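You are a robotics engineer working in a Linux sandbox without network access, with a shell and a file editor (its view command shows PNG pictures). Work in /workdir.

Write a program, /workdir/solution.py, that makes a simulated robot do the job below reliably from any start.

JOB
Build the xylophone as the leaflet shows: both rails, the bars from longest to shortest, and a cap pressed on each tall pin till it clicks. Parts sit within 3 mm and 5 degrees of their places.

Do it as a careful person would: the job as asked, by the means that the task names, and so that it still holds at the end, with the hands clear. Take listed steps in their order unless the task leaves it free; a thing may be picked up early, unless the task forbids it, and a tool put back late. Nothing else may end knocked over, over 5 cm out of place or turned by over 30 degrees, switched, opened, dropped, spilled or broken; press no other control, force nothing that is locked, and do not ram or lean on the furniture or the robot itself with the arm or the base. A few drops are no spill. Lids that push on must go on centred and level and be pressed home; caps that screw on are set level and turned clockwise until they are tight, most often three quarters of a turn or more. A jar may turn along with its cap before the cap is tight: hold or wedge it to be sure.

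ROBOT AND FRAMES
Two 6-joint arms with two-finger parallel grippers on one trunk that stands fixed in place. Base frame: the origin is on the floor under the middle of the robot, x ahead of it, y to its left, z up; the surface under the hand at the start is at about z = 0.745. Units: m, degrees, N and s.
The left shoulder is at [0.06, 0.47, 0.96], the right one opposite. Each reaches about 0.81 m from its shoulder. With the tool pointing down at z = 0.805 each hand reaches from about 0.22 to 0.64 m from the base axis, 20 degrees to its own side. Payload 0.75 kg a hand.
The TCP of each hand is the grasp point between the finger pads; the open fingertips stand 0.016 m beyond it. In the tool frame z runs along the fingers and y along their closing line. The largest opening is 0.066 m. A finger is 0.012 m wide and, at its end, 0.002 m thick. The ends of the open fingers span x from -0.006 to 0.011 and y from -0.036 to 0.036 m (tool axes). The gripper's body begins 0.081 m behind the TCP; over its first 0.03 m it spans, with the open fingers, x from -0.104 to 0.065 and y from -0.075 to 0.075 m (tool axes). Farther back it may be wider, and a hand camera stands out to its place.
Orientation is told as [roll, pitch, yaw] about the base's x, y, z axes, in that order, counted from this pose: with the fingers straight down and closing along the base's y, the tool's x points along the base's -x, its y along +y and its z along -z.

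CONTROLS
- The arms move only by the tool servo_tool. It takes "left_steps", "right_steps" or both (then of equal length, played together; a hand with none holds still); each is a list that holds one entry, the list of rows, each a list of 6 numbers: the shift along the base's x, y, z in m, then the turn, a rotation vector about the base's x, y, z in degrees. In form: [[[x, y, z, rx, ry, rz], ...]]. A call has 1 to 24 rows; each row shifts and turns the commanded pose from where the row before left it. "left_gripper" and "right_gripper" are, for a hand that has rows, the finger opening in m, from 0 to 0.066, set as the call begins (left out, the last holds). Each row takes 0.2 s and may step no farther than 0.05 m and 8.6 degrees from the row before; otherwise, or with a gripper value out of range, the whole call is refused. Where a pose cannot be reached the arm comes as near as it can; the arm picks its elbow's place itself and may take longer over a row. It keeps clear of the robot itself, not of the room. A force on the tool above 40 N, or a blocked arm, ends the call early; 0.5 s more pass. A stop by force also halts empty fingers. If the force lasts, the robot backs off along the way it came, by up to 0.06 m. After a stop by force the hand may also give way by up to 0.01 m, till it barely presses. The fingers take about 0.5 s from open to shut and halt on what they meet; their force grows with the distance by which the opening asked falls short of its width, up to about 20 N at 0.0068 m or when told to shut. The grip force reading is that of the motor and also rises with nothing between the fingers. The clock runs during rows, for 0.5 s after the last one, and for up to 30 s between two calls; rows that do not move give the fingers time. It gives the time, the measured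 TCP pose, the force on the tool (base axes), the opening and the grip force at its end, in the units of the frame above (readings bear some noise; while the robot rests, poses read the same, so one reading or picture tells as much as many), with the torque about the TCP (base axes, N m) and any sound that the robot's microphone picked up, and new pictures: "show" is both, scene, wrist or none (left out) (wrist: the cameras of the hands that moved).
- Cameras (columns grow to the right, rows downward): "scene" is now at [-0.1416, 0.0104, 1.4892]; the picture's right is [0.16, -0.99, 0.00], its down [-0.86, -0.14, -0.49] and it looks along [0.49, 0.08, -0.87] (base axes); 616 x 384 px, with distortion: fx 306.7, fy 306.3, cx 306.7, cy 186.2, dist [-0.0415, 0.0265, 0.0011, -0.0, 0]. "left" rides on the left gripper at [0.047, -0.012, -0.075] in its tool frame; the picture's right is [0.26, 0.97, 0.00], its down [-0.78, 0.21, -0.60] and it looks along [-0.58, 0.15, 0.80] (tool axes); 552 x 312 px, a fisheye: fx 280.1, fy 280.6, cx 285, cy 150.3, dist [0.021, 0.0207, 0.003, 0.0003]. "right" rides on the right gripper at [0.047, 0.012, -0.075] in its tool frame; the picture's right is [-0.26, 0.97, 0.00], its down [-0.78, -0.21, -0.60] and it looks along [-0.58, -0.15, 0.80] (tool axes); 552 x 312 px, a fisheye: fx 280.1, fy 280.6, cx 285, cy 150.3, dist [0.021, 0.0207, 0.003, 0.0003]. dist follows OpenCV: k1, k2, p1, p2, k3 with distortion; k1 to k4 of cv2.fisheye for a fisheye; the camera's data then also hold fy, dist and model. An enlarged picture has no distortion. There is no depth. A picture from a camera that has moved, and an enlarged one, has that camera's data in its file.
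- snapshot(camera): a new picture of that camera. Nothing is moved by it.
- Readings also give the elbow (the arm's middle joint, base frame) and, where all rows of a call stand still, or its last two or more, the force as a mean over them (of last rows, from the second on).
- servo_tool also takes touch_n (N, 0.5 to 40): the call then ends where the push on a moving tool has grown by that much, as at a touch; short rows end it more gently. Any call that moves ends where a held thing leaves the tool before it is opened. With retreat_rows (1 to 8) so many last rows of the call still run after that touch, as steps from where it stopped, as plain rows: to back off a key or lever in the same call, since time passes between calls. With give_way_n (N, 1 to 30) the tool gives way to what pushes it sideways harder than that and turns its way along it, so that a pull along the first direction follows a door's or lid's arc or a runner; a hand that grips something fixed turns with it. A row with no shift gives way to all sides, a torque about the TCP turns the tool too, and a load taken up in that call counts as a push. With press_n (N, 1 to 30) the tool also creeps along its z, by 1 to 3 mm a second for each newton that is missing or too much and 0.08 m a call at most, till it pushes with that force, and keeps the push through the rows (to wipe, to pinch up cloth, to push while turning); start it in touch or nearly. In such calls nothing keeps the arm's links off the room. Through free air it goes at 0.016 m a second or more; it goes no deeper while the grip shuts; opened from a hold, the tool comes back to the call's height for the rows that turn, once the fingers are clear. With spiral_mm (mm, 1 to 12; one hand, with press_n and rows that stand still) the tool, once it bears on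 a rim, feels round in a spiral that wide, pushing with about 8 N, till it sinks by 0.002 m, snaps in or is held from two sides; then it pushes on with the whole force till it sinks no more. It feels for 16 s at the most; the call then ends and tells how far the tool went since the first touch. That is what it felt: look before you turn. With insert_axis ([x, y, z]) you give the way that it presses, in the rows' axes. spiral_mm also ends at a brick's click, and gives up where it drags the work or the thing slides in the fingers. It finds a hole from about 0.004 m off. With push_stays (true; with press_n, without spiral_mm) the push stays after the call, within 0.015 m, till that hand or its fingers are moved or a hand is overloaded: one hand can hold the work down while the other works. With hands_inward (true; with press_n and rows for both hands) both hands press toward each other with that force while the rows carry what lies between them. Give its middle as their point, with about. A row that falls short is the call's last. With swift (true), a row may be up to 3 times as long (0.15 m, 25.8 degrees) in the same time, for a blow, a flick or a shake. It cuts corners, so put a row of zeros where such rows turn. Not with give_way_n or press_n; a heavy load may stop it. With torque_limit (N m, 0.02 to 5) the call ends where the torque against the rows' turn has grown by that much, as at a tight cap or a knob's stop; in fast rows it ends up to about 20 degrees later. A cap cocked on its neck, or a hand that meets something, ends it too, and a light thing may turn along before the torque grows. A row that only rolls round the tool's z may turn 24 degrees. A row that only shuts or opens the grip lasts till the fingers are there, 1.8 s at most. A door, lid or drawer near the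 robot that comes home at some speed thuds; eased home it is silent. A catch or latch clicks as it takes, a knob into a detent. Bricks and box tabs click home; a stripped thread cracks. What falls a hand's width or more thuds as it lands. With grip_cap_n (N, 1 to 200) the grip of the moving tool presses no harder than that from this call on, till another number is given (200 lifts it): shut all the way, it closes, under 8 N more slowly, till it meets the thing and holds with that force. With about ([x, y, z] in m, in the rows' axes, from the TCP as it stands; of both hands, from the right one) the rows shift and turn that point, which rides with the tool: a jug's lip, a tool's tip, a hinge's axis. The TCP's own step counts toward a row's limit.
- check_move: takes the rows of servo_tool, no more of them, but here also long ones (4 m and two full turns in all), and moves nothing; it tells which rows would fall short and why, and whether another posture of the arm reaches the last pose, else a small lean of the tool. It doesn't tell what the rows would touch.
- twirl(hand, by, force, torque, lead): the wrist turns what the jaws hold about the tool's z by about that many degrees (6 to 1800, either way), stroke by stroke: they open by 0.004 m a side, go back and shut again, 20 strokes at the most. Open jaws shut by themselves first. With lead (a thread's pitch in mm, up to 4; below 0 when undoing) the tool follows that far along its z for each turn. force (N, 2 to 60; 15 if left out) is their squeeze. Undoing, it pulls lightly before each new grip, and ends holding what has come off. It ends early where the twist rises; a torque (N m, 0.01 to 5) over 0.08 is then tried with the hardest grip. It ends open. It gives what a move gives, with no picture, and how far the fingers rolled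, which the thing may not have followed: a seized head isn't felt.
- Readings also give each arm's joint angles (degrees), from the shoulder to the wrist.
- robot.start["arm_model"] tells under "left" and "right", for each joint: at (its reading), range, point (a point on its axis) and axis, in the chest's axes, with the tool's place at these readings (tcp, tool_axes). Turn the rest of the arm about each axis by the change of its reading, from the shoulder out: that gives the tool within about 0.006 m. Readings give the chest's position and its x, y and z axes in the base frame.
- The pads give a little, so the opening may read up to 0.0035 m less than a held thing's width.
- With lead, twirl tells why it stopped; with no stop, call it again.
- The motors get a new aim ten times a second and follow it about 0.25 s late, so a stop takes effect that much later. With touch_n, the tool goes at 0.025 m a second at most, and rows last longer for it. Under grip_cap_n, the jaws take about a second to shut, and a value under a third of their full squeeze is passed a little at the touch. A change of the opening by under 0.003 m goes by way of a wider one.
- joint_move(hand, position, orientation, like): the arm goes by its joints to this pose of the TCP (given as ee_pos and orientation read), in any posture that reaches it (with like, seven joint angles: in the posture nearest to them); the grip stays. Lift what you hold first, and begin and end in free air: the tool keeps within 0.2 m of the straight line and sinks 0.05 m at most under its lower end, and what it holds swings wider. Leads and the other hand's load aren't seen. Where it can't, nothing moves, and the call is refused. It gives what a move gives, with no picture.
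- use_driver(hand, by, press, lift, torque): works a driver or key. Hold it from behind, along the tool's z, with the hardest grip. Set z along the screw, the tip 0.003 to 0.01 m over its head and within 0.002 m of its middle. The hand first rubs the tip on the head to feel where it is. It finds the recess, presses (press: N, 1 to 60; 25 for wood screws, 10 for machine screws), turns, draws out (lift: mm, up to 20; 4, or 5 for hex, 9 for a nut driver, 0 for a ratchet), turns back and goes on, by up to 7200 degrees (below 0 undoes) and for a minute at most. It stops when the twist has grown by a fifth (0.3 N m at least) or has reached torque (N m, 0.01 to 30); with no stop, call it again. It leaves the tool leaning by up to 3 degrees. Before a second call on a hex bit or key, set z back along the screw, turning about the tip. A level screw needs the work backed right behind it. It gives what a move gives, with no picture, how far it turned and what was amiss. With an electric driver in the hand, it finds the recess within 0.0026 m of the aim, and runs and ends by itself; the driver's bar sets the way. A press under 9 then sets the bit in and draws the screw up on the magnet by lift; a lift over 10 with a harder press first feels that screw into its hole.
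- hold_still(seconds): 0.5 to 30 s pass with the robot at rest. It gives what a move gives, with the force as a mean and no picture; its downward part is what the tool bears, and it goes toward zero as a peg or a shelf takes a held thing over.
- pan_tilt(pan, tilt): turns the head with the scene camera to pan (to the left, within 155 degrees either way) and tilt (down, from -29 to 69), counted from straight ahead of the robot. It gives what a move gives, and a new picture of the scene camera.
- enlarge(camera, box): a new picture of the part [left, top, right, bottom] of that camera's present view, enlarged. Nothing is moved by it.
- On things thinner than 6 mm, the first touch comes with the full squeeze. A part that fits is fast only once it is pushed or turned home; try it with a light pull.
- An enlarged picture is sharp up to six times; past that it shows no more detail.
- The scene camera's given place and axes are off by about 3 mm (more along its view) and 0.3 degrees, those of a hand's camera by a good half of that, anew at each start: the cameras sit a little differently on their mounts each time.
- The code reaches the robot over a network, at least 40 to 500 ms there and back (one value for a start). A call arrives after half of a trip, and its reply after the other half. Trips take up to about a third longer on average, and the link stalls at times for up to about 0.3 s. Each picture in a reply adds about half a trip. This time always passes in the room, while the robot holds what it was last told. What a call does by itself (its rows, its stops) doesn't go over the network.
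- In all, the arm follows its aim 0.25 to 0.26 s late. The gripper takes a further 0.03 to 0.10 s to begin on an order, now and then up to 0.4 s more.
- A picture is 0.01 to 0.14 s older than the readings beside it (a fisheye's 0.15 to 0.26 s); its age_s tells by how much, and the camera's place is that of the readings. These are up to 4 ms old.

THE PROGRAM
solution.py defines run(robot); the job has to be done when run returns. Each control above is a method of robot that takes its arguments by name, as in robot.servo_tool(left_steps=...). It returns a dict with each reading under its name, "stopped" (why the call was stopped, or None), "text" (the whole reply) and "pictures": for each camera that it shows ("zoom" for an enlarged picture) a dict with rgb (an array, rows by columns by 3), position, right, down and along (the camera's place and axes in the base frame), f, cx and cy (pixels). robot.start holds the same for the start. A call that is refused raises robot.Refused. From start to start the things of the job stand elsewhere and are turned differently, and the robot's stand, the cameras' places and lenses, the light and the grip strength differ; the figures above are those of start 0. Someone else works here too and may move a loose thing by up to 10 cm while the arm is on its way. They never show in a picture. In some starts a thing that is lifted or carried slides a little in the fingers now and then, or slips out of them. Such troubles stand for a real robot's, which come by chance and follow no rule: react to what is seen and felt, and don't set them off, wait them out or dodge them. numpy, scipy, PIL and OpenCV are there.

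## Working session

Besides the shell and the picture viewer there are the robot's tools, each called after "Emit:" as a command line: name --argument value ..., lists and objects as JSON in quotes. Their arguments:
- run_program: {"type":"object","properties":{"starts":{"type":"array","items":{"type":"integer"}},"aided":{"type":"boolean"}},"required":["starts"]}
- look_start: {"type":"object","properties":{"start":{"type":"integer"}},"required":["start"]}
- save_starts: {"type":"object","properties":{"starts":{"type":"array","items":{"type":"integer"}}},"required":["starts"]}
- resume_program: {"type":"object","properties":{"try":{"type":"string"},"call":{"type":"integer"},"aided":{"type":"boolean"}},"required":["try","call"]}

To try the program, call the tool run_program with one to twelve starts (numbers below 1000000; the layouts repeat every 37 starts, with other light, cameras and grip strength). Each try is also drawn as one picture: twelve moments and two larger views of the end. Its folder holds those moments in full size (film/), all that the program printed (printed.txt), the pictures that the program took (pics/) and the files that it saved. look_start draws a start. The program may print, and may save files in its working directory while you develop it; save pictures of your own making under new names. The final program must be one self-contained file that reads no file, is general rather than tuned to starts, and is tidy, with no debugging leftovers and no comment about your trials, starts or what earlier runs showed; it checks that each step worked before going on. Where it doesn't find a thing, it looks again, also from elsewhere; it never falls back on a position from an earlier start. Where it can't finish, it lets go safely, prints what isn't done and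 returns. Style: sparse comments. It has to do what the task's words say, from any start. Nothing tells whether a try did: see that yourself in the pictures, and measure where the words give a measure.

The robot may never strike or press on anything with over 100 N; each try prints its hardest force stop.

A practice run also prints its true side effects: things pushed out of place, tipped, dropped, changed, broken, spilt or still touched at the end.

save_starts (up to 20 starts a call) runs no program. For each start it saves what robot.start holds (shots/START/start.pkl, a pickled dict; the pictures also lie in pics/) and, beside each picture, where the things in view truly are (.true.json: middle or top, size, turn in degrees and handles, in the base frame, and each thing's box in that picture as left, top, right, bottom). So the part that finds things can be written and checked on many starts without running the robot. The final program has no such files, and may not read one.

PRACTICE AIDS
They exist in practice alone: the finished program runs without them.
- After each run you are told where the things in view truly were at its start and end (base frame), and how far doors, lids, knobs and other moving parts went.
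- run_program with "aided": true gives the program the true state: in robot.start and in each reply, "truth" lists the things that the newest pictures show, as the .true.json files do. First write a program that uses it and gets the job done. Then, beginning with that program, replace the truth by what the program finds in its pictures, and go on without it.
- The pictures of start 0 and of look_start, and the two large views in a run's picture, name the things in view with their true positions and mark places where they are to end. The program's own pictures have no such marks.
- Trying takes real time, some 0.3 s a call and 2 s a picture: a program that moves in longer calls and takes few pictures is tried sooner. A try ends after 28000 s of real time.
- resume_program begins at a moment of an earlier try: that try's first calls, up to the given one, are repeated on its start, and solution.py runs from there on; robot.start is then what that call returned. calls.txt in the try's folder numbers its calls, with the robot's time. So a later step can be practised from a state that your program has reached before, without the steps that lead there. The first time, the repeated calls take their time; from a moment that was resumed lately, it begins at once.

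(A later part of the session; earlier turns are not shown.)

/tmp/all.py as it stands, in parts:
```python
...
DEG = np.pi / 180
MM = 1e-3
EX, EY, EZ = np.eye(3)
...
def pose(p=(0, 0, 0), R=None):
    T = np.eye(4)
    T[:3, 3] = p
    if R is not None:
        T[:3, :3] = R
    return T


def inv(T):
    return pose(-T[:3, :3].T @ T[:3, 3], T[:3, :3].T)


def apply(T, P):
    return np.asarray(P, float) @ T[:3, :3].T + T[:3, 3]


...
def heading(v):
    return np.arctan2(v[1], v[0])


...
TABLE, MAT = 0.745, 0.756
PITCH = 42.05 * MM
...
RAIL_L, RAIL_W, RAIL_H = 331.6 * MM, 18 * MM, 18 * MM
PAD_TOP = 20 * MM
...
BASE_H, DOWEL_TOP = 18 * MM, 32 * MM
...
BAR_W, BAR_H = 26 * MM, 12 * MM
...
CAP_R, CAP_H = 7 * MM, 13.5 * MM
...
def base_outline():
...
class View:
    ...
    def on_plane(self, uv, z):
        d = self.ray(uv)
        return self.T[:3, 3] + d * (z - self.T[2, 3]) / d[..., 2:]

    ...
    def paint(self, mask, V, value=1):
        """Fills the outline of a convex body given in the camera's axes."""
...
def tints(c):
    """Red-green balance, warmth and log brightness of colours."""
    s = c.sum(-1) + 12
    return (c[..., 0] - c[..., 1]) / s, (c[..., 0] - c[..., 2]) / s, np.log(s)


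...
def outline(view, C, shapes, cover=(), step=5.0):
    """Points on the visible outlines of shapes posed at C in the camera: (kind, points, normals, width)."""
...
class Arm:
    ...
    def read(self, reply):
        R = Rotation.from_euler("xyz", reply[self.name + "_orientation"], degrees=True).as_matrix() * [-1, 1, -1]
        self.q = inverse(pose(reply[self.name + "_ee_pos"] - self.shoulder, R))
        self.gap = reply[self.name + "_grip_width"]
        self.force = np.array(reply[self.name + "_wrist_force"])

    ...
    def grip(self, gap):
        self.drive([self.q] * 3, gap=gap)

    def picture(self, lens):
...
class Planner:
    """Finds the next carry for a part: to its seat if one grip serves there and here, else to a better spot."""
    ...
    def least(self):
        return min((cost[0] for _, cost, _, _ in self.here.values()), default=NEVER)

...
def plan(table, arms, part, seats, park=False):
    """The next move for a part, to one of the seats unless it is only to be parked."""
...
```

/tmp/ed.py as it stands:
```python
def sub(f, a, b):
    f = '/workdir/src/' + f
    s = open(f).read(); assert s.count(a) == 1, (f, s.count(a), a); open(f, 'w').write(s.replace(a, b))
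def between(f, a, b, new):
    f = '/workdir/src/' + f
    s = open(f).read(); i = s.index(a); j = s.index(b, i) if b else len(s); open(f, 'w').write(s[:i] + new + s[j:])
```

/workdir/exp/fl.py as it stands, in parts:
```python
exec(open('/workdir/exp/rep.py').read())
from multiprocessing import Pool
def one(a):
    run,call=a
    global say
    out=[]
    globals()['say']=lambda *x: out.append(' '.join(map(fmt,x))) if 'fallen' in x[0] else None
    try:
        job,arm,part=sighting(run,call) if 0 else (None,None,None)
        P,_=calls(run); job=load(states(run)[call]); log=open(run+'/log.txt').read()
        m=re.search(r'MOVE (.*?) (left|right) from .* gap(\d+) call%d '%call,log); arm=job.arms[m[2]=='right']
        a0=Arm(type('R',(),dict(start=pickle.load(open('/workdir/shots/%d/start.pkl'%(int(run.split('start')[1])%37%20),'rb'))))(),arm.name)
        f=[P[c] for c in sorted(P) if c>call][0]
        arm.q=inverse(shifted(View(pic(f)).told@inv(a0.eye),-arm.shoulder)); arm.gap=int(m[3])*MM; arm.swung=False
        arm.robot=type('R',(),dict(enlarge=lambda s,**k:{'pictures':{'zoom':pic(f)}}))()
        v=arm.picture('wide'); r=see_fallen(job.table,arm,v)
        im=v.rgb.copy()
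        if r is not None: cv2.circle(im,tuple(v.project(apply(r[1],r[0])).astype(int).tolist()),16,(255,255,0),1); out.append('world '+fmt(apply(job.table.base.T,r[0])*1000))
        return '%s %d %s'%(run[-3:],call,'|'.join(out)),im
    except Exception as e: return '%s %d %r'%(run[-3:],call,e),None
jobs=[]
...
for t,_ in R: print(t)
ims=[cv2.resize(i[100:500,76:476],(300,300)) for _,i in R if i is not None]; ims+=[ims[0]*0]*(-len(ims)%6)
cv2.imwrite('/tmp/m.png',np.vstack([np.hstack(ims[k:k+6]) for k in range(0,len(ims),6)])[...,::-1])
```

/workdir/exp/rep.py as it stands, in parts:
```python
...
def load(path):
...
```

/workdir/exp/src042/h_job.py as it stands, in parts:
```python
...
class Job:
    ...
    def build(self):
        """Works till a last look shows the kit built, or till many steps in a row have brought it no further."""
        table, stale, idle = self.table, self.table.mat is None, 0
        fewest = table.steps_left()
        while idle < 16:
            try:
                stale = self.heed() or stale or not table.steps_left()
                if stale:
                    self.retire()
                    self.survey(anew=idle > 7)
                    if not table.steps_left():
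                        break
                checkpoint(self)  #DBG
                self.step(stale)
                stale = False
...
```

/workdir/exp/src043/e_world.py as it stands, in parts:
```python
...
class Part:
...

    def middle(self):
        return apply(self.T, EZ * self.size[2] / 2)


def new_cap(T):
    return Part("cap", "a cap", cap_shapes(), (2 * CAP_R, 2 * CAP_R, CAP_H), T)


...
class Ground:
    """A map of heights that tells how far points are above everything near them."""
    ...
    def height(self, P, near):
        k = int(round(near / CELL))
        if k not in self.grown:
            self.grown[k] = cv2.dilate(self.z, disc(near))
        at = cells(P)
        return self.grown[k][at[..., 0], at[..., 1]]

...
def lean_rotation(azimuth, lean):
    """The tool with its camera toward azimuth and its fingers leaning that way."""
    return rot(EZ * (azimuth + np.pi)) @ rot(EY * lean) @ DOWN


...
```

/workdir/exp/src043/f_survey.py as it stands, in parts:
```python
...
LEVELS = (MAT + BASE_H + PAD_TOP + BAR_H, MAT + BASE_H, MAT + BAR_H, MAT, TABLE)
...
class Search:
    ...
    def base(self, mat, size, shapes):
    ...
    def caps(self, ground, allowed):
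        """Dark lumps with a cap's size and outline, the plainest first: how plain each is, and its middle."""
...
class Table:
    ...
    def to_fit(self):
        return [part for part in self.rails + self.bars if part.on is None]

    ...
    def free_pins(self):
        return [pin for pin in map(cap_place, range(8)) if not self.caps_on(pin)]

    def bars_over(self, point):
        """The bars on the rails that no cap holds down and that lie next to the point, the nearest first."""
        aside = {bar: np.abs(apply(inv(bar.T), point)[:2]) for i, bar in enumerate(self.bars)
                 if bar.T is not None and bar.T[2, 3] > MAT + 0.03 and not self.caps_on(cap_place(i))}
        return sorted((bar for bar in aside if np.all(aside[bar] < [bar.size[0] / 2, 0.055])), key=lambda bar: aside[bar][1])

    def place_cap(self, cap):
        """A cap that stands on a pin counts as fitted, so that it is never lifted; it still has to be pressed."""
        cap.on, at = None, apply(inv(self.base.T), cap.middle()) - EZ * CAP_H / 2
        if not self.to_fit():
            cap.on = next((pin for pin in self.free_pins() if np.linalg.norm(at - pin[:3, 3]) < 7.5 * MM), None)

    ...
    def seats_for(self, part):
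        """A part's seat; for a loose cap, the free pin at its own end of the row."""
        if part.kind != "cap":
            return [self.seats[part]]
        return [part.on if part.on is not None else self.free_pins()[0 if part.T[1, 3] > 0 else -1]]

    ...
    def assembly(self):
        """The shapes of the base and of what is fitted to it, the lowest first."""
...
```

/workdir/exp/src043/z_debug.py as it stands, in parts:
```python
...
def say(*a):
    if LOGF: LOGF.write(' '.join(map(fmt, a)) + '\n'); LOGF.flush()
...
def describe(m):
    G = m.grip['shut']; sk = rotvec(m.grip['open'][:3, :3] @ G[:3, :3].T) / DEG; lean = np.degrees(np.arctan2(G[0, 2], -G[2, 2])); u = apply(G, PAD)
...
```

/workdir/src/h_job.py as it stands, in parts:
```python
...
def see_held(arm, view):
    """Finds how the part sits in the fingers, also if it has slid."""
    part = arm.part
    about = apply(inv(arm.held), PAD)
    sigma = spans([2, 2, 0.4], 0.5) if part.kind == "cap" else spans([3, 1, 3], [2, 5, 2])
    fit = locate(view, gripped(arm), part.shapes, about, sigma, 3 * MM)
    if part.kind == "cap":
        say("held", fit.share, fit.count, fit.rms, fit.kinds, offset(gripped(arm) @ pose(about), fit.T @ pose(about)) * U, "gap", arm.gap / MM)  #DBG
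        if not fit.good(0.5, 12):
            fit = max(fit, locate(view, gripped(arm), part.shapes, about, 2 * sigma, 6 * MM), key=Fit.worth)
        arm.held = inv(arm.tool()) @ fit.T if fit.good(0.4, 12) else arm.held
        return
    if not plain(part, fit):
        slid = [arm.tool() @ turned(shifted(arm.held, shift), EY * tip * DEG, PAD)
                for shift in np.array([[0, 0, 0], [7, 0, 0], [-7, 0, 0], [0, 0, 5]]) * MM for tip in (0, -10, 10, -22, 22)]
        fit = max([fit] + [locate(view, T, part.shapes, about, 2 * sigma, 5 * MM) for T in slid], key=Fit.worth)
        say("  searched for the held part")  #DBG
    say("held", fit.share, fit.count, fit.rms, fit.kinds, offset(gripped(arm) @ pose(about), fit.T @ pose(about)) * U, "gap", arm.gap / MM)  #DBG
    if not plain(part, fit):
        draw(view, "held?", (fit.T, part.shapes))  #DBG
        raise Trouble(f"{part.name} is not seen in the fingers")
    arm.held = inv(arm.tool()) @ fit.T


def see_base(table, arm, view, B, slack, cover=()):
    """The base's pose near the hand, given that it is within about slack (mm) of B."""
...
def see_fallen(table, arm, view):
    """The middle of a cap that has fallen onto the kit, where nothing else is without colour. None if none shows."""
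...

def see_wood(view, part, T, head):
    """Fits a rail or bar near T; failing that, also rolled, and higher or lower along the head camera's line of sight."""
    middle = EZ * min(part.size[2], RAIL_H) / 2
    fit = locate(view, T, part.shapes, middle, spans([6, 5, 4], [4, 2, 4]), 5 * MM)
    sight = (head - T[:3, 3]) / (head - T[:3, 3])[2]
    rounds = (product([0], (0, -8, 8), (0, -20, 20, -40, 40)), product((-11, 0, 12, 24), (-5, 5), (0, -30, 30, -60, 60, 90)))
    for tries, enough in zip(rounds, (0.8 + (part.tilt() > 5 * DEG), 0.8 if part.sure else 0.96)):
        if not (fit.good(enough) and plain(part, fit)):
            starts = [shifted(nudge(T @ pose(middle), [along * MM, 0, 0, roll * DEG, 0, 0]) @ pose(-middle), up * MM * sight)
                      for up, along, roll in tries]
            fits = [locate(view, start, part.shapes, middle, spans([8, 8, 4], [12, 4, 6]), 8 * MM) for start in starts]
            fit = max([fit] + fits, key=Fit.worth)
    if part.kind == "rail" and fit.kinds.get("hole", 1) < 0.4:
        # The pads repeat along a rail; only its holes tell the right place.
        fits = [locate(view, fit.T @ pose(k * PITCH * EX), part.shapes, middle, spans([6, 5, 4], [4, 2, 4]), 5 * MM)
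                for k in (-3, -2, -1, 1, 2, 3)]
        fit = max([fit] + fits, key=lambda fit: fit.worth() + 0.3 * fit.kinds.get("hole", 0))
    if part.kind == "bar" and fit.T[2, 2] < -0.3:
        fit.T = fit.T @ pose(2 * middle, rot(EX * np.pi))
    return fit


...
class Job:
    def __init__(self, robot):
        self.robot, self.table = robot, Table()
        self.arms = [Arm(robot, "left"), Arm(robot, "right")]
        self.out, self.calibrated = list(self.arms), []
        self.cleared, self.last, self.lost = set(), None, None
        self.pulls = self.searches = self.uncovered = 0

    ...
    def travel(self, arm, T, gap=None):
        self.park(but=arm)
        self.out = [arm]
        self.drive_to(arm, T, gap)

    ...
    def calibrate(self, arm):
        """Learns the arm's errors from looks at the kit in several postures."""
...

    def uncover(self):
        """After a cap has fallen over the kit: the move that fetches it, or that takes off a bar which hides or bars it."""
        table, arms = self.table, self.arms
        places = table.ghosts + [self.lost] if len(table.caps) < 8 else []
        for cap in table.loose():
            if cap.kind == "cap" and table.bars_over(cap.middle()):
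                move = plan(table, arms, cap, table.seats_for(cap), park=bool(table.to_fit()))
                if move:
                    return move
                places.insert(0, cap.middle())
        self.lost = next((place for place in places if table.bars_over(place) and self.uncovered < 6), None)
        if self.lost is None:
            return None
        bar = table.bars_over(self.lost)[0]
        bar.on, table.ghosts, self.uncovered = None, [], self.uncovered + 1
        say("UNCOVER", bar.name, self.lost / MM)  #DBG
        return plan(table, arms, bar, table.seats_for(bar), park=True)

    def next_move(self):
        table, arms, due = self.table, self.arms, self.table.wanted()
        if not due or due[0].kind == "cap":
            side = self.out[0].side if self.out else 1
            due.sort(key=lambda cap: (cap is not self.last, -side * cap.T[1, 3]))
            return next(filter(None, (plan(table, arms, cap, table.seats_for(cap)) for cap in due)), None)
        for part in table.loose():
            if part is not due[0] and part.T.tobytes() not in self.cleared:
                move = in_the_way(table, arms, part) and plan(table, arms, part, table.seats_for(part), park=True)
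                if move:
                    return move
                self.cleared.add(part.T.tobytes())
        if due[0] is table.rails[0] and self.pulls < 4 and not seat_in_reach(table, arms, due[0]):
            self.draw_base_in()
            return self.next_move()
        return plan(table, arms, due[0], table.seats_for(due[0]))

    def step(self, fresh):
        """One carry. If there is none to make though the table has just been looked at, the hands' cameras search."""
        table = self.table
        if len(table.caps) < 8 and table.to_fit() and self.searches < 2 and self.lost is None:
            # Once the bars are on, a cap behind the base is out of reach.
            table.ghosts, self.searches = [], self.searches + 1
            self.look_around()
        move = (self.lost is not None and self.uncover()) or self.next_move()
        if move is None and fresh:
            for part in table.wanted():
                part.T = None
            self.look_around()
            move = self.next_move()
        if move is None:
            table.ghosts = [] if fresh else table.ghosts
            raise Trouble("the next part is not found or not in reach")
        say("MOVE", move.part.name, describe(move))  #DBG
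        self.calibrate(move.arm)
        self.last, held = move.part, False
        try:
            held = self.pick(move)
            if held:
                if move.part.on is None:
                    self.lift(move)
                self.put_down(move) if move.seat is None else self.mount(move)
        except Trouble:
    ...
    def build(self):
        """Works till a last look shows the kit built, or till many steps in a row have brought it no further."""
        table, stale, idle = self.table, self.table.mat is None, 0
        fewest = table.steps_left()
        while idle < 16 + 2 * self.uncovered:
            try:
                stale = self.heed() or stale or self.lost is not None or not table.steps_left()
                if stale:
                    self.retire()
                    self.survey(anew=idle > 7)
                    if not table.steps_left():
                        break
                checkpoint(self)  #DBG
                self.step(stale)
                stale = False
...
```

View /tmp/m.png

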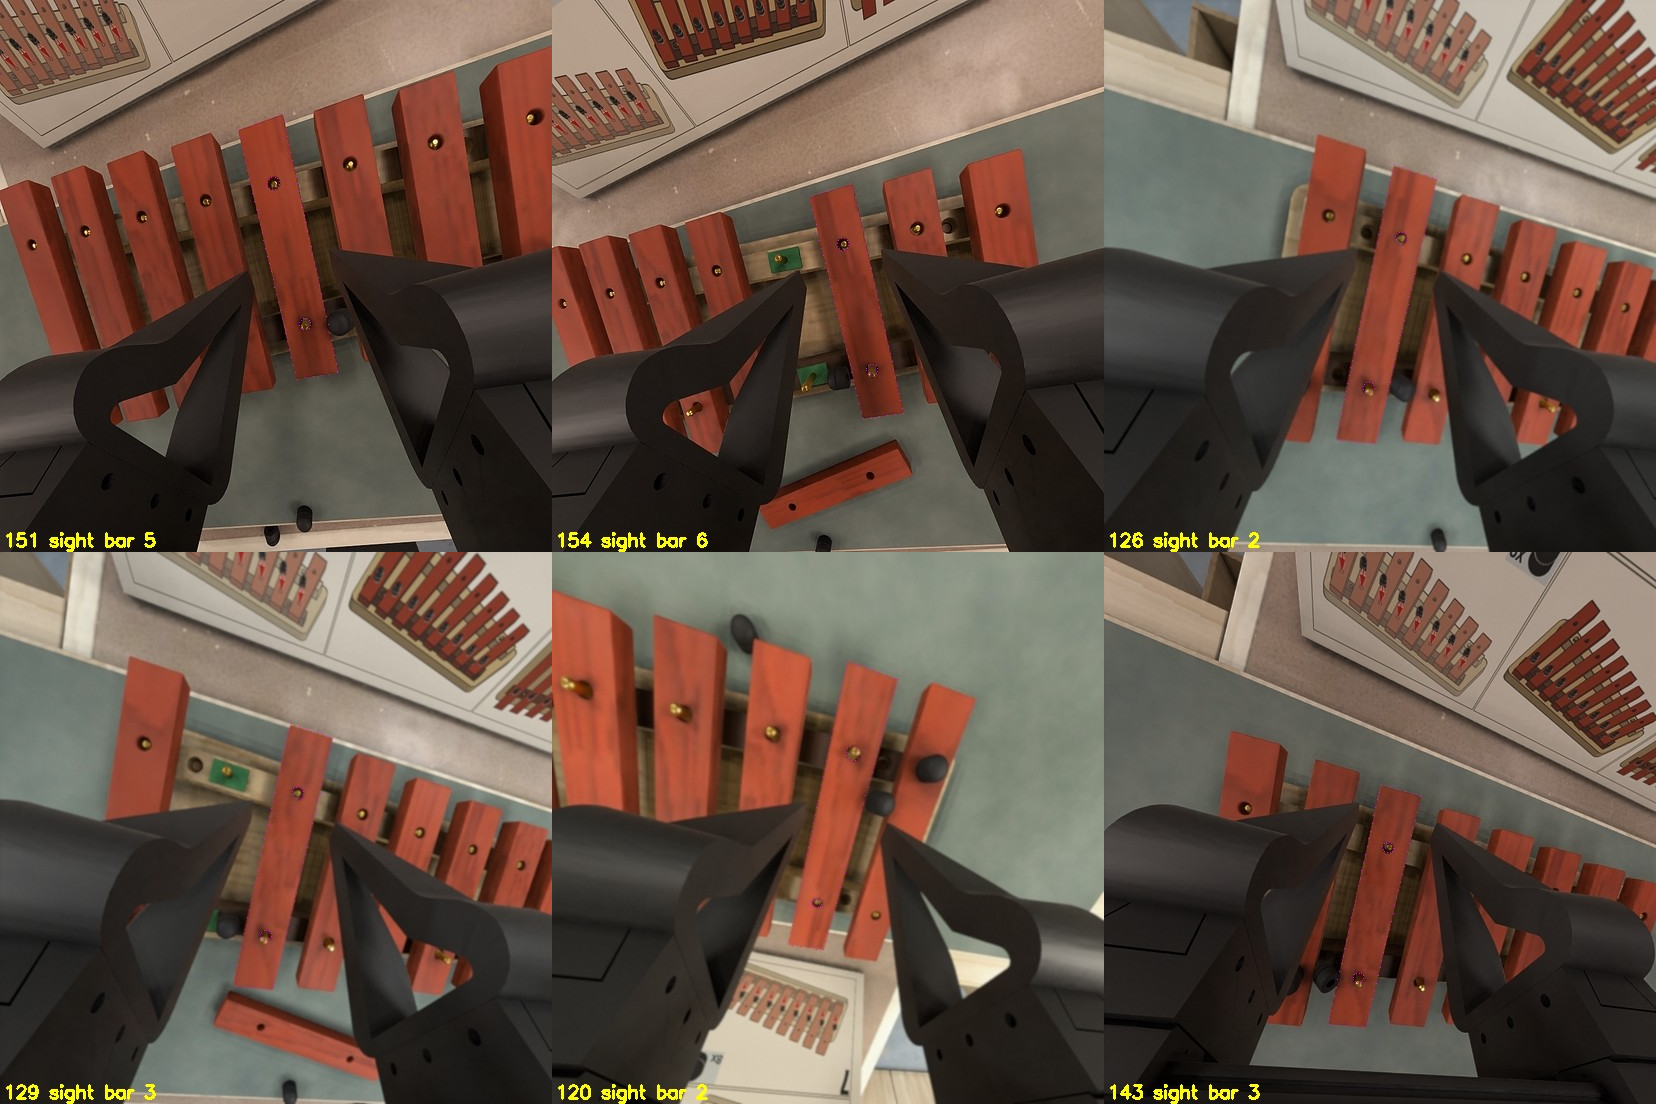

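```bash
cd /workdir && sed -i "s/return '%s %d %r'%(run\[-3:\],call,e),None/return '%s %d %s'%(run[-3:],call,e if isinstance(e,Trouble) else __import__('traceback').format_exc()[-500:]),None/; s/Pool(8)/Pool(2)/" exp/fl.py && python3 exp/fl.py 2>&1 | head -14; cat exp/pano.py | head -20
```

```text
407 465  see_base(table, arm, view, table.base.T, 4)
  File "/tmp/all.py", line 1605, in see_base
    draw(view, "base", (fit.T, shapes, cover), *([(gripped(arm), arm.part.shapes)] if arm.part else []))  #DBG
    ~~~~^^^^^^^^^^^^^^^^^^^^^^^^^^^^^^^^^^^^^^^^^^^^^^^^^^^^^^^^^^^^^^^^^^^^^^^^^^^^^^^^^^^^^^^^^^^^^^^^
  File "<string>", line 10, in draw
  File "/tmp/all.py", line 296, in outline
    for k, (kind, V) in enumerate(shapes):
           ^^^^^^^^^
ValueError: too many values to unpack (expected 2)

407 495  see_base(table, arm, view, table.base.T, 4)
  File "/tmp/all.py", line 1605, in see_base
    draw(view, "base", (fit.T, shapes, cover), *([(gripped(arm), arm.part.shapes)] if arm.part else []))  #DBG
    ~~~~^^^^^^^^^^^^^^^^^^^^^^^^^^^^^^^^^^^^^^^^^^^^^^^^^^^^^^^^^^^^^^^^^^^^^^^^^^^^^^^^^^^^^^^^^^^^^^^^
exec(open('/workdir/exp/dev.py').read())
import json,time,os,re
exec(open('/workdir/src/z_debug.py').read().split('class Counted')[0].replace('def draw','def _draw'))
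def pic(f):
    d=json.load(open(f[:-4]+'.json')); d['rgb']=cv2.imread(f)[...,::-1].copy(); return d
def panos(run):
    out=[]
    for f in sorted(glob.glob(run+'/pics/*_scene.png')):
        k=int(os.path.basename(f).split('_')[0]); fs=[f'{run}/pics/{k+i:03d}_zoom.png' for i in range(1,9)]
        if k and all(map(os.path.exists,fs)): out.append((k,fs))
    return out
def truth(s):
    seen={}
    for c in ['scene','left','right']:
        for t in json.load(open(f'/workdir/shots/{s%37}/pics/000_{c}.true.json'))['things']: seen[(t['name'],tuple(t['centre']))]=t
    return list(seen.values())
```

```bash
cd /workdir && sed -i "s/^from multiprocessing/draw=lambda *a: None\nfrom multiprocessing/" exp/fl.py && time python3 exp/fl.py 2>&1 | cut -c1-200
```

```text
407 465 
407 495 
407 776 
408 637 
408 858 
413 395   fallen 0.59 [-33.7 -124.6 43.3]|world [493.6 -119.9 799.3]
413 426   fallen 0.70 [-34.2 -125.3 43.1]|world [493.2 -120.6 799.1]
413 606   fallen 0.60 [-45.5 -39.6 43.2]|world [485.4 -34.7 799.2]
413 636   fallen 0.19 [-44.4 -40.1 43.1]|  fallen 0.17 [-43.7 -34.2 43.1]
413 924   fallen 1.09 [-43.0 -0.5 42.9]|world [490.0 5.9 798.9]
413 955   fallen 0.70 [-39.0 -40.7 43.3]|world [492.7 -34.4 799.3]
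414 430 
414 477   fallen 0.29 [2.9 -122.8 25.1]|world [544.0 -117.3 781.1]
414 948   fallen 1.17 [-34.6 43.3 43.1]|world [522.1 8.6 799.1]
414 979   fallen 0.74 [-39.2 38.8 43.1]|world [517.4 5.0 799.1]
414 993   fallen 0.75 [-39.1 39.4 43.0]|world [517.5 5.6 799.0]
416 383   fallen 0.48 [-34.5 -124.6 42.8]|world [492.9 -102.6 798.8]
416 515   fallen 0.62 [-33.3 -126.0 42.8]|world [494.2 -103.9 798.8]
416 832 
416 997 
416 1027 
416 1120 
417 471   fallen 1.28 [-26.0 134.5 25.0]|world [490.9 198.5 781.0]
417 700 
417 733 
425 440 
427 543   fallen 0.86 [-47.1 82.7 42.8]|world [489.1 159.7 798.8]
427 575   fallen 0.79 [-47.2 87.2 43.1]|world [488.6 164.2 799.1]
427 898   fallen 0.76 [-39.7 -127.1 42.8]|world [495.4 -48.4 798.8]
430 398 
430 420 
430 451 
real	0m4.285s
user	0m6.509s
sys	0m0.367s
```

View /tmp/m.png

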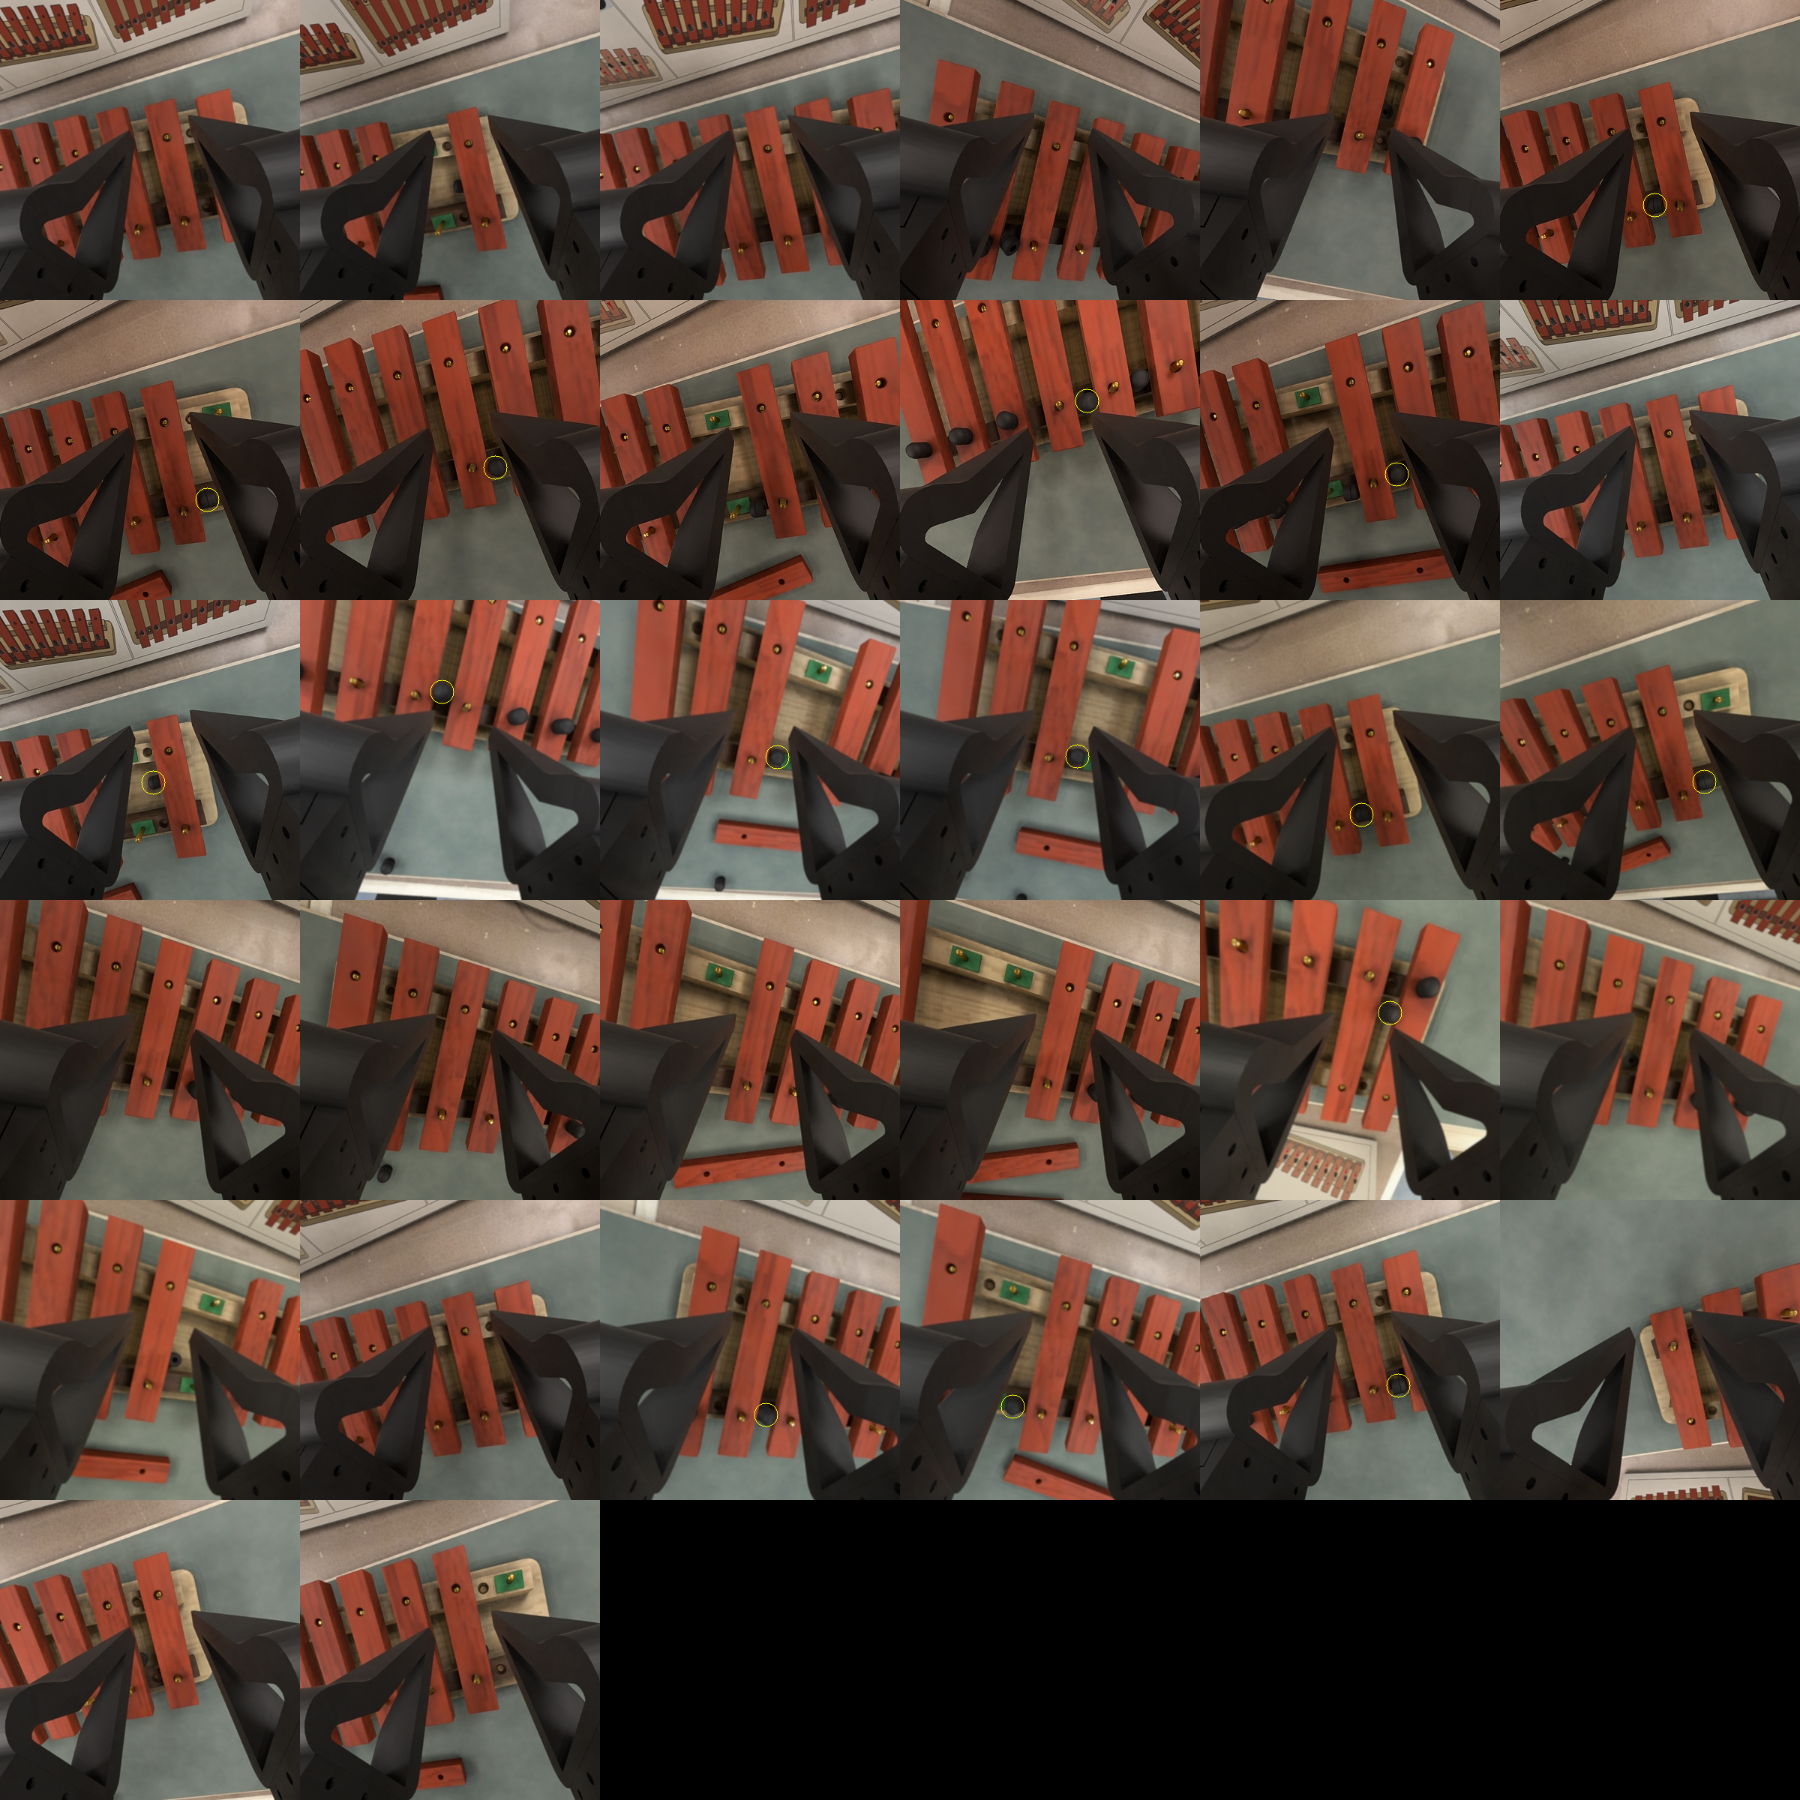

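```bash
cd /workdir && sed -e "s/        im=v.rgb.copy()/        rg,wm,lum=tints(cv2.GaussianBlur(v.img,(0,0),1.2)); im=np.dstack([np.select([wm<.04,wm<.06,wm<.08,wm<.11],c,np.clip(v.img.mean(2),0,120)) for c in ([255,255,0,0],[255,0,255,0],[255,0,0,255])]).astype(np.uint8); im[v.hidden>0]=0/" -e "s/^R=Pool/jobs=[j for j in jobs if j[1] in (465,495,637,636,430,477,700,733,420,955,383,440)]\nR=Pool/" -e "s/cv2.resize(i\[100:500,76:476\],(300,300))/i[180:480,150:450]/" exp/fl.py > /tmp/fl2.py && python3 /tmp/fl2.py | cut -c1-8 | tr '\n' ' '
```

```text
407 465  407 495  408 637  413 636  413 955  414 430  414 477  416 383  417 700  417 733  425 440  430 420  
```

View /tmp/m.png

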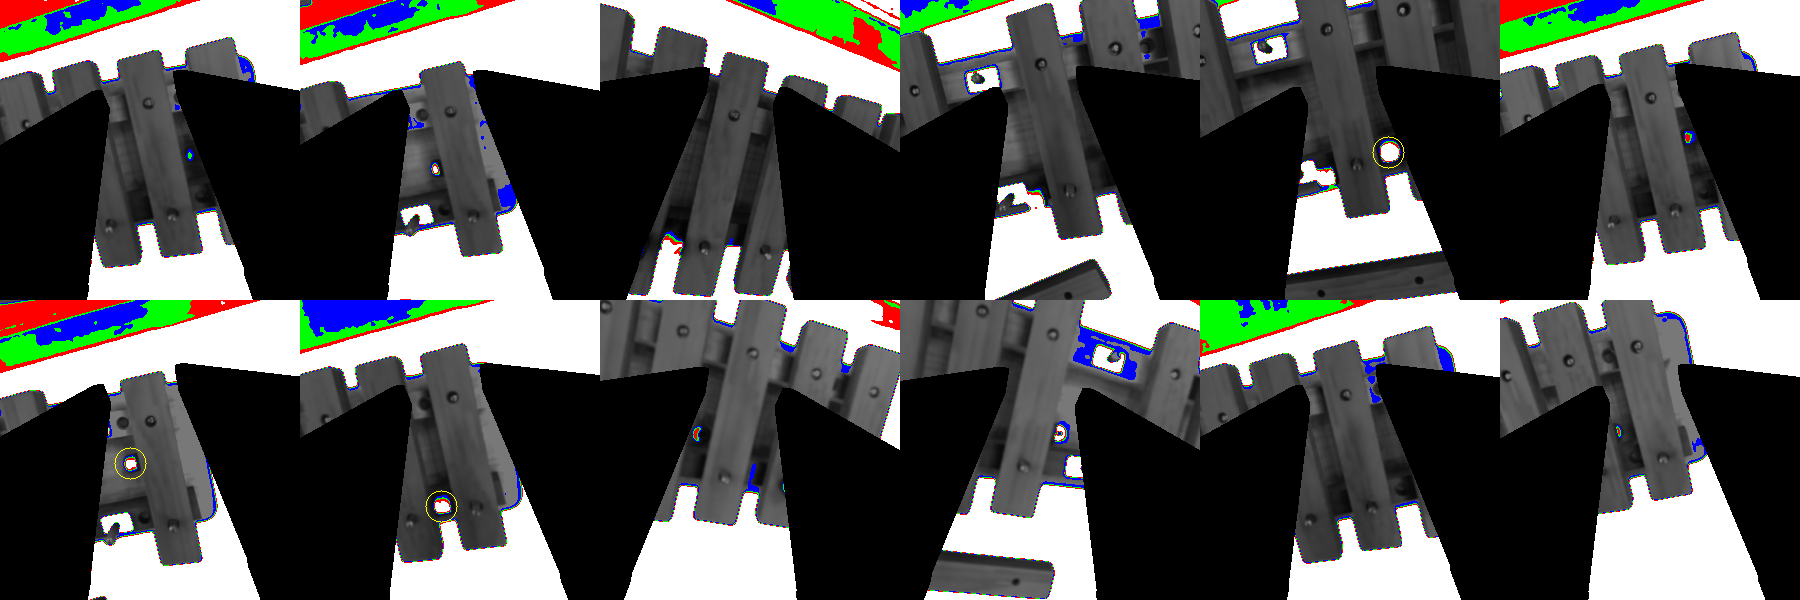

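```bash
cd /workdir && cat exp/ed.py && cp exp/src043/h_job.py src/h_job.py && cat > /tmp/e1.py <<'EOF'
exec(open('/workdir/exp/ed.py').read())
sub('h_job.py','''def see_wood(view, part, T, head):''','''def see_fallen(table, view, B):
    """The middle of a loose cap on the kit, in the axes of its base at B: nothing else there is without colour. None if none shows."""
    C, kit = inv(view.T) @ B, np.zeros_like(view.hidden)
    view.paint(kit, apply(C, base_outline() * [1, 1, 0] + EZ * BASE_H))
    for kind, V in table.assembly()[1:]:
        view.paint(kit, apply(C, V + 0.25 * (V - V.mean(0)) * (kind == "black")), int(kind != "black"))
    rg, warm, lum = tints(view.img)
    grey = cv2.erode(kit & (view.hidden == 0) & (rg > -0.07), np.ones((9, 9))) & (np.abs(rg) < 0.06) & (warm < 0.07) & (lum < np.log(240))
    count, _, stats, centres = cv2.connectedComponentsWithStats(cv2.morphologyEx(grey, cv2.MORPH_OPEN, np.ones((5, 5))))
    if count < 2:
        return None
    k = 1 + stats[1:, cv2.CC_STAT_AREA].argmax()
    for level, parts in ((PAD_TOP + BAR_H, table.bars), (RAIL_H, table.rails), (0, [])):
        middle = apply(inv(B), view.on_plane(centres[k], B[2, 3] + BASE_H + level + CAP_R))
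        if any(part.on is not None and abs(apply(inv(part.on), middle)[1]) < 12 * MM for part in parts):
            break
    share = stats[k, cv2.CC_STAT_AREA] / np.pi / (CAP_R * view.f / apply(C, middle)[2]) ** 2
    say("  fallen", share, middle / MM)  #DBG
    return middle if share > 0.1 else None


def see_wood(view, part, T, head):''')
sub('h_job.py','''    if part.kind == "cap":
        close = arm.picture("close")
''','''    if part.on_rail():
        view = arm.picture("middle")
        B = see_base(table, arm, view, table.base.T, 4)
        middle = see_fallen(table, view, B)
        if middle is not None:
            # Between two bars it can lie only midway.
            middle[1] = middle[1] if table.to_fit() else np.round(middle[1] / PITCH) * PITCH
            return pose(apply(B, middle - EZ * CAP_H / 2), T[:3, :3])
    if part.kind == "cap":
        close = arm.picture("close")
''')
sub('e_world.py','''    def middle(self):''','''    def on_rail(self):
        """A cap that has fallen onto the dark rail shows no outline."""
        return self.kind == "cap" and abs(self.middle()[2] - (MAT + BASE_H + RAIL_H + CAP_R)) < 5 * MM

    def middle(self):''')
sub('f_survey.py','''    def bars_over(self, point):''','''    def over_base(self, point, near=0):
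        return Ground(self.floor * 0, [self.base]).height(point, near) > 0

    def bars_over(self, point):''')
s=open('/workdir/src/h_job.py').read()
a=s.index('    def uncover(self):'); b=s.index('    def next_move(self):')
s=s[:a]+'''    def peer(self):
        """Looks down between the bars, first where a cap was lost. The cap that is seen, if any."""
        table = self.table
        # The head camera misplaces what it sees between the bars.
        table.caps = [cap for cap in table.caps if cap.T is not None and (cap.on is not None or not table.over_base(cap.middle()))]
        first = np.clip(apply(inv(table.base.T), self.lost)[1], -0.14, 0.14)
        others = [y for y in (-0.105, -0.035, 0.035, 0.105) if abs(y - first) > 0.02 and len(table.caps) < 8]
        for y in sorted([first] + others, key=lambda y: abs(y - first)):
            at = apply(table.base.T, [-0.06, y, 0.115])
            arm = self.arms[int(at[1] < 0)]
            self.calibrate(arm)
            self.travel(arm, pose(at, lean_rotation(0, 35 * DEG)), 0.06)
            view = arm.picture("middle")
            middle = see_fallen(table, view, see_base(table, arm, view, table.base.T, 4))
            if middle is not None:
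                table.caps.append(new_cap(table.base.T @ pose(middle - EZ * CAP_H / 2)))
                table.place_cap(table.caps[-1])
                return table.caps[-1]
        return None

    def retrieve(self):
        """After a cap has fallen over the kit: the move that fetches it, or that takes off a bar which hides or bars it."""
        table, arms, cap, move = self.table, self.arms, self.fallen, None
        if (cap is None or cap.T is None) and table.over_base(self.lost, 0.04):
            self.last = self.fallen = cap = self.peer()
        if cap is None:
            bars = [bar for bar in table.bars_over(self.lost)[:2] if bar not in self.uncovered and len(table.caps) < 8]
        elif table.over_base(cap.middle()) and cap.middle()[2] < LEVELS[0]:
            self.lost, move = cap.middle(), plan(table, arms, cap, table.seats_for(cap), park=True)
            cramped = not move or Planner(table, arms, cap, move.skewed).least() > 9
            bars = [bar for bar in table.bars_over(self.lost) if self.uncovered.count(bar) < 3 and cramped]
        else:
            bars = []
        for bar in bars:
            away = plan(table, arms, bar, table.seats_for(bar), park=True)
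            if away:
                say("UNCOVER", bar.name, self.lost / MM)  #DBG
                self.uncovered.append(bar)
                bar.on = self.fallen = None
                return away
        if move:
            move.skewed |= cap.on_rail()
        else:
            self.lost = self.fallen = None
        return move

'''+s[b:]
open('/workdir/src/h_job.py','w').write(s)
sub('h_job.py','''        self.cleared, self.last, self.lost = set(), None, None
        self.pulls = self.searches = self.uncovered = 0''','''        self.cleared, self.uncovered = set(), []
        self.last = self.lost = self.fallen = None
        self.pulls = self.searches = 0''')
sub('h_job.py','self.uncover())','self.retrieve())')
sub('h_job.py','''            table.ghosts = [] if fresh else table.ghosts
''','''            table.ghosts = [] if fresh else table.ghosts
            if table.free_pins() and not table.to_fit():
                self.lost = (table.base.T @ table.free_pins()[0])[:3, 3]
''')
sub('h_job.py','16 + 2 * self.uncovered','16 + 3 * len(self.uncovered)')
sub('h_job.py','stale or self.lost is not None or not','stale or not')
sub('f_survey.py','[bar.size[0] / 2, 0.055]','[bar.size[0] / 2, 0.04]')
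EOF
python3 /tmp/e1.py && sed -i "s/r=see_fallen(job.table,arm,v)/B=see_base(job.table,arm,v,job.table.base.T,4); r=see_fallen(job.table,v,B); r=None if r is None else (r,B)/" exp/fl.py && python3 exp/fl.py | cut -c1-100 && cat > /tmp/p3.py <<'EOF'
exec(open('/workdir/exp/rep.py').read())
for run,call in (('413',395),('408',535),('427',414)):
  for at in ([-35,-126,43],[-42,-42,43],[-42,0,43],[-47,84,43],[-26,126,25],[-24,-40,25],[-10,30,25],[3,-122,25]):
    j=load('/workdir/runs/043_start%s/state%04d.gz'%(run,call)); t=j.table; t0=time.time()
    t.caps=[c for c in t.caps if not t.over_base(c.middle())]
    j.uncovered=[]; j.fallen=None; j.lost=apply(t.base.T,np.array(at)*MM); o=[]
    def peer():
        t.caps=[c for c in t.caps if not t.over_base(c.middle())]+[new_cap(t.base.T@pose(np.array(at)*MM-EZ*CAP_H/2))]; return t.caps[-1]
    j.peer=peer; c=peer(); o.append('least %.0f'%Planner(t,j.arms,c,True).least())
    while j.lost is not None:
        m=j.retrieve()
        if m: o.append(m.part.name+' '+' '.join(describe(m).split()[6:10])+(' az%.0f'%(heading((m.start@m.grip['open'])[:3,0])/DEG) if m.part.kind=='cap' else '')); m.part.T=m.settled
    print(run,at,'%.0fs'%(time.time()-t0),' | '.join(o),flush=True)
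EOF
python3 /tmp/p3.py
```

```text
def sub(f, a, b):
    f = '/workdir/src/' + f
    s = open(f).read(); assert s.count(a) == 1, (f, s.count(a), a); open(f, 'w').write(s.replace(a, b))
def between(f, a, b, new):
    f = '/workdir/src/' + f
    s = open(f).read(); i = s.index(a); j = s.index(b, i) if b else len(s); open(f, 'w').write(s[:i] + new + s[j:])
407 465 
407 495   fallen 0.26 [-7.8 -123.9 24.9]|world [515.4 -143.0 780.9]
407 776 
408 637 
408 858 
413 395   fallen 0.78 [-33.6 -124.8 43.3]|world [493.7 -120.1 799.3]
413 426   fallen 0.76 [-33.7 -125.1 43.1]|world [493.7 -120.4 799.1]
413 606   fallen 0.64 [-45.4 -39.4 43.2]|world [485.5 -34.6 799.2]
413 636   fallen 0.41 [-43.4 -39.3 43.1]|world [487.3 -34.5 799.1]
413 924   fallen 1.21 [-42.8 0.2 42.9]|world [490.1 6.7 798.9]
413 955   fallen 0.76 [-38.7 -40.5 43.3]|world [492.9 -34.2 799.3]
414 430   fallen 0.16 [3.1 -122.3 25.2]|world [544.3 -116.7 781.2]
414 477   fallen 0.55 [3.1 -122.7 25.1]|world [544.1 -117.3 781.1]
414 948   fallen 1.20 [-34.9 43.0 43.1]|world [521.8 8.3 799.1]
414 979   fallen 0.62 [-39.0 40.6 43.1]|world [517.6 6.8 799.1]
414 993   fallen 0.69 [-39.0 40.5 43.0]|world [517.6 6.7 799.0]
416 383   fallen 0.68 [-33.8 -124.9 42.8]|world [493.7 -102.9 798.8]
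416 515   fallen 0.67 [-32.6 -125.9 42.8]|world [495.0 -103.7 798.8]
416 832 
416 997 
416 1027 
416 1120 
417 471   fallen 1.48 [-25.9 133.6 25.0]|world [491.1 197.6 781.0]
417 700 
417 733   fallen 0.40 [-18.9 -44.4 25.0]|world [498.1 19.3 781.0]
425 440 
427 543   fallen 0.93 [-46.3 82.8 42.8]|world [489.9 159.7 798.8]
427 575   fallen 0.71 [-46.3 86.3 43.1]|world [489.5 163.3 799.1]
427 898   fallen 0.81 [-39.4 -127.2 42.8]|world [495.7 -48.5 798.8]
430 398 
430 420 
430 451 
413 [-35, -126, 43] 1s least 1000 | a cap u-0 z10 l3 c12 az-92
413 [-42, -42, 43] 1s least 1000
413 [-42, 0, 43] 1s least 1000
413 [-47, 84, 43] 1s least 1000
413 [-26, 126, 25] 1s least 1000
413 [-24, -40, 25] 1s least 1000
413 [-10, 30, 25] 0s least 1000
413 [3, -122, 25] 1s least 1000
408 [-35, -126, 43] 0s least 1000
408 [-42, -42, 43] 0s least 1000
408 [-42, 0, 43] 1s least 1000
408 [-47, 84, 43] 1s least 1000
408 [-26, 126, 25] 1s least 1000
408 [-24, -40, 25] 0s least 1000
408 [-10, 30, 25] 1s least 1000
408 [3, -122, 25] 0s least 1000
427 [-35, -126, 43] 1s least 1000
427 [-42, -42, 43] 1s least 1000
427 [-42, 0, 43] 1s least 12 | a cap u-0 z10 l3 c12 az-90
427 [-47, 84, 43] 1s least 12 | a cap u-0 z10 l6 c12 az90
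427 [-26, 126, 25] 1s least 1000
427 [-24, -40, 25] 0s least 1000
427 [-10, 30, 25] 1s least 1000
427 [3, -122, 25] 0s least 1000
```

```bash
cd /workdir && cat > /tmp/e1.py <<'EOF'
exec(open('/workdir/exp/ed.py').read())
between('h_job.py','''        if any(part.on is not None and abs(apply''','''    say("  fallen"''','''        share = stats[k, cv2.CC_STAT_AREA] / np.pi / (CAP_R * view.f / apply(C, middle)[2]) ** 2
        if share > 1.1 or any(part.on is not None and abs(apply(inv(part.on), middle)[1]) < 12 * MM for part in parts):
            break
''')
sub('h_job.py','''            away = plan(table, arms, bar, table.seats_for(bar), park=True)
''','''            on, bar.on = bar.on, None
            away = plan(table, arms, bar, table.seats_for(bar), park=True)
''')
sub('h_job.py','''                bar.on = self.fallen = None
                return away
''','''                self.fallen = None
                return away
            bar.on = on
''')
EOF
python3 /tmp/e1.py && python3 exp/fl.py | grep -E "471|924|948" && python3 /tmp/p3.py
```

```text
413 924   fallen 1.21 [-42.8 0.2 42.9]|world [490.1 6.7 798.9]
414 948   fallen 1.20 [-34.9 43.0 43.1]|world [521.8 8.3 799.1]
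417 471   fallen 1.15 [-26.0 129.1 43.0]|world [491.0 193.1 799.0]
413 [-35, -126, 43] 5s least 1000 | bar 8 u25 z9 l30 c3 | a cap u-2 z9 l39 c3 az88
413 [-42, -42, 43] 3s least 1000 | bar 5 u-10 z9 l30 c2 | a cap u-4 z9 l35 c5 az-92
413 [-42, 0, 43] 3s least 1000 | bar 4 u-65 z9 l30 c4 | a cap u-4 z10 l28 c6 az-102
413 [-47, 84, 43] 3s least 1000 | bar 2 u-12 z9 l30 c3 | a cap u-4 z10 l28 c6 az-92
413 [-26, 126, 25] 5s least 1000 | bar 1 u24 z9 l30 c2 | bar 2 u-12 z9 l30 c4 | a cap u-4 z10 l21 c16 az-142
413 [-24, -40, 25] 5s least 1000 | bar 5 u-10 z9 l30 c2 | bar 6 u0 z9 l30 c4
413 [-10, 30, 25] 6s least 1000 | bar 4 u-21 z9 l30 c1 | bar 3 u0 z9 l18 c4 | a cap u-2 z9 l33 c2 az-102
413 [3, -122, 25] 4s least 1000 | bar 7 u0 z9 l18 c3 | a cap u-3 z10 l0 c8 az-92
408 [-35, -126, 43] 3s least 1000 | bar 7 u-54 z9 l30 c4 | a cap u-4 z9 l35 c4 az-85
408 [-42, -42, 43] 6s least 1000 | bar 6 u10 z9 l30 c3 | bar 5 u0 z9 l30 c4 | a cap u-2 z10 l30 c1 az-95
408 [-42, 0, 43] 4s least 1000 | bar 4 u0 z9 l30 c3 | a cap u-2 z10 l30 c4 az-85
408 [-47, 84, 43] 4s least 1000 | bar 3 u0 z9 l18 c4 | a cap u-4 z10 l28 c6 az95
408 [-26, 126, 25] 6s least 1000 | bar 2 u0 z9 l30 c2 | bar 1 u0 z9 l30 c3 | a cap u-1 z10 l27 c2 az-155
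408 [-24, -40, 25] 5s least 1000 | bar 5 u-30 z9 l18 c3 | bar 6 u-10 z9 l30 c3
408 [-10, 30, 25] 3s least 1000 | bar 4 u0 z9 l30 c1 | a cap u-0 z10 l3 c5 az95
408 [3, -122, 25] 3s least 1000 | bar 7 u-54 z9 l30 c2 | a cap u-2 z10 l30 c6 az-65
427 [-35, -126, 43] 3s least 1000 | bar 7 u-54 z9 l30 c2 | a cap u-4 z9 l35 c7 az-90
427 [-42, -42, 43] 3s least 1000 | bar 6 u-10 z9 l30 c3 | a cap u-2 z10 l30 c3 az90
427 [-42, 0, 43] 4s least 12 | bar 5 u-10 z9 l18 c3 | a cap u-2 z9 l36 c6 az90
427 [-47, 84, 43] 4s least 12 | bar 3 u11 z9 l30 c3 | a cap u-1 z10 l24 c4 az90
427 [-26, 126, 25] 6s least 1000 | bar 2 u0 z9 l30 c1 | bar 1 u0 z9 l30 c3 | a cap u-1 z10 l21 c3 az-170
427 [-24, -40, 25] 5s least 1000 | bar 5 u-30 z9 l30 c2 | bar 6 u-10 z9 l30 c3
427 [-10, 30, 25] 3s least 1000 | bar 4 u0 z9 l18 c3 | a cap u0 z10 l0 c5 az-90
427 [3, -122, 25] 5s least 1000 | bar 7 u-54 z9 l30 c2 | bar 8 u0 z9 l30 c3 | a cap u-2 z9 l36 c5 az90
```

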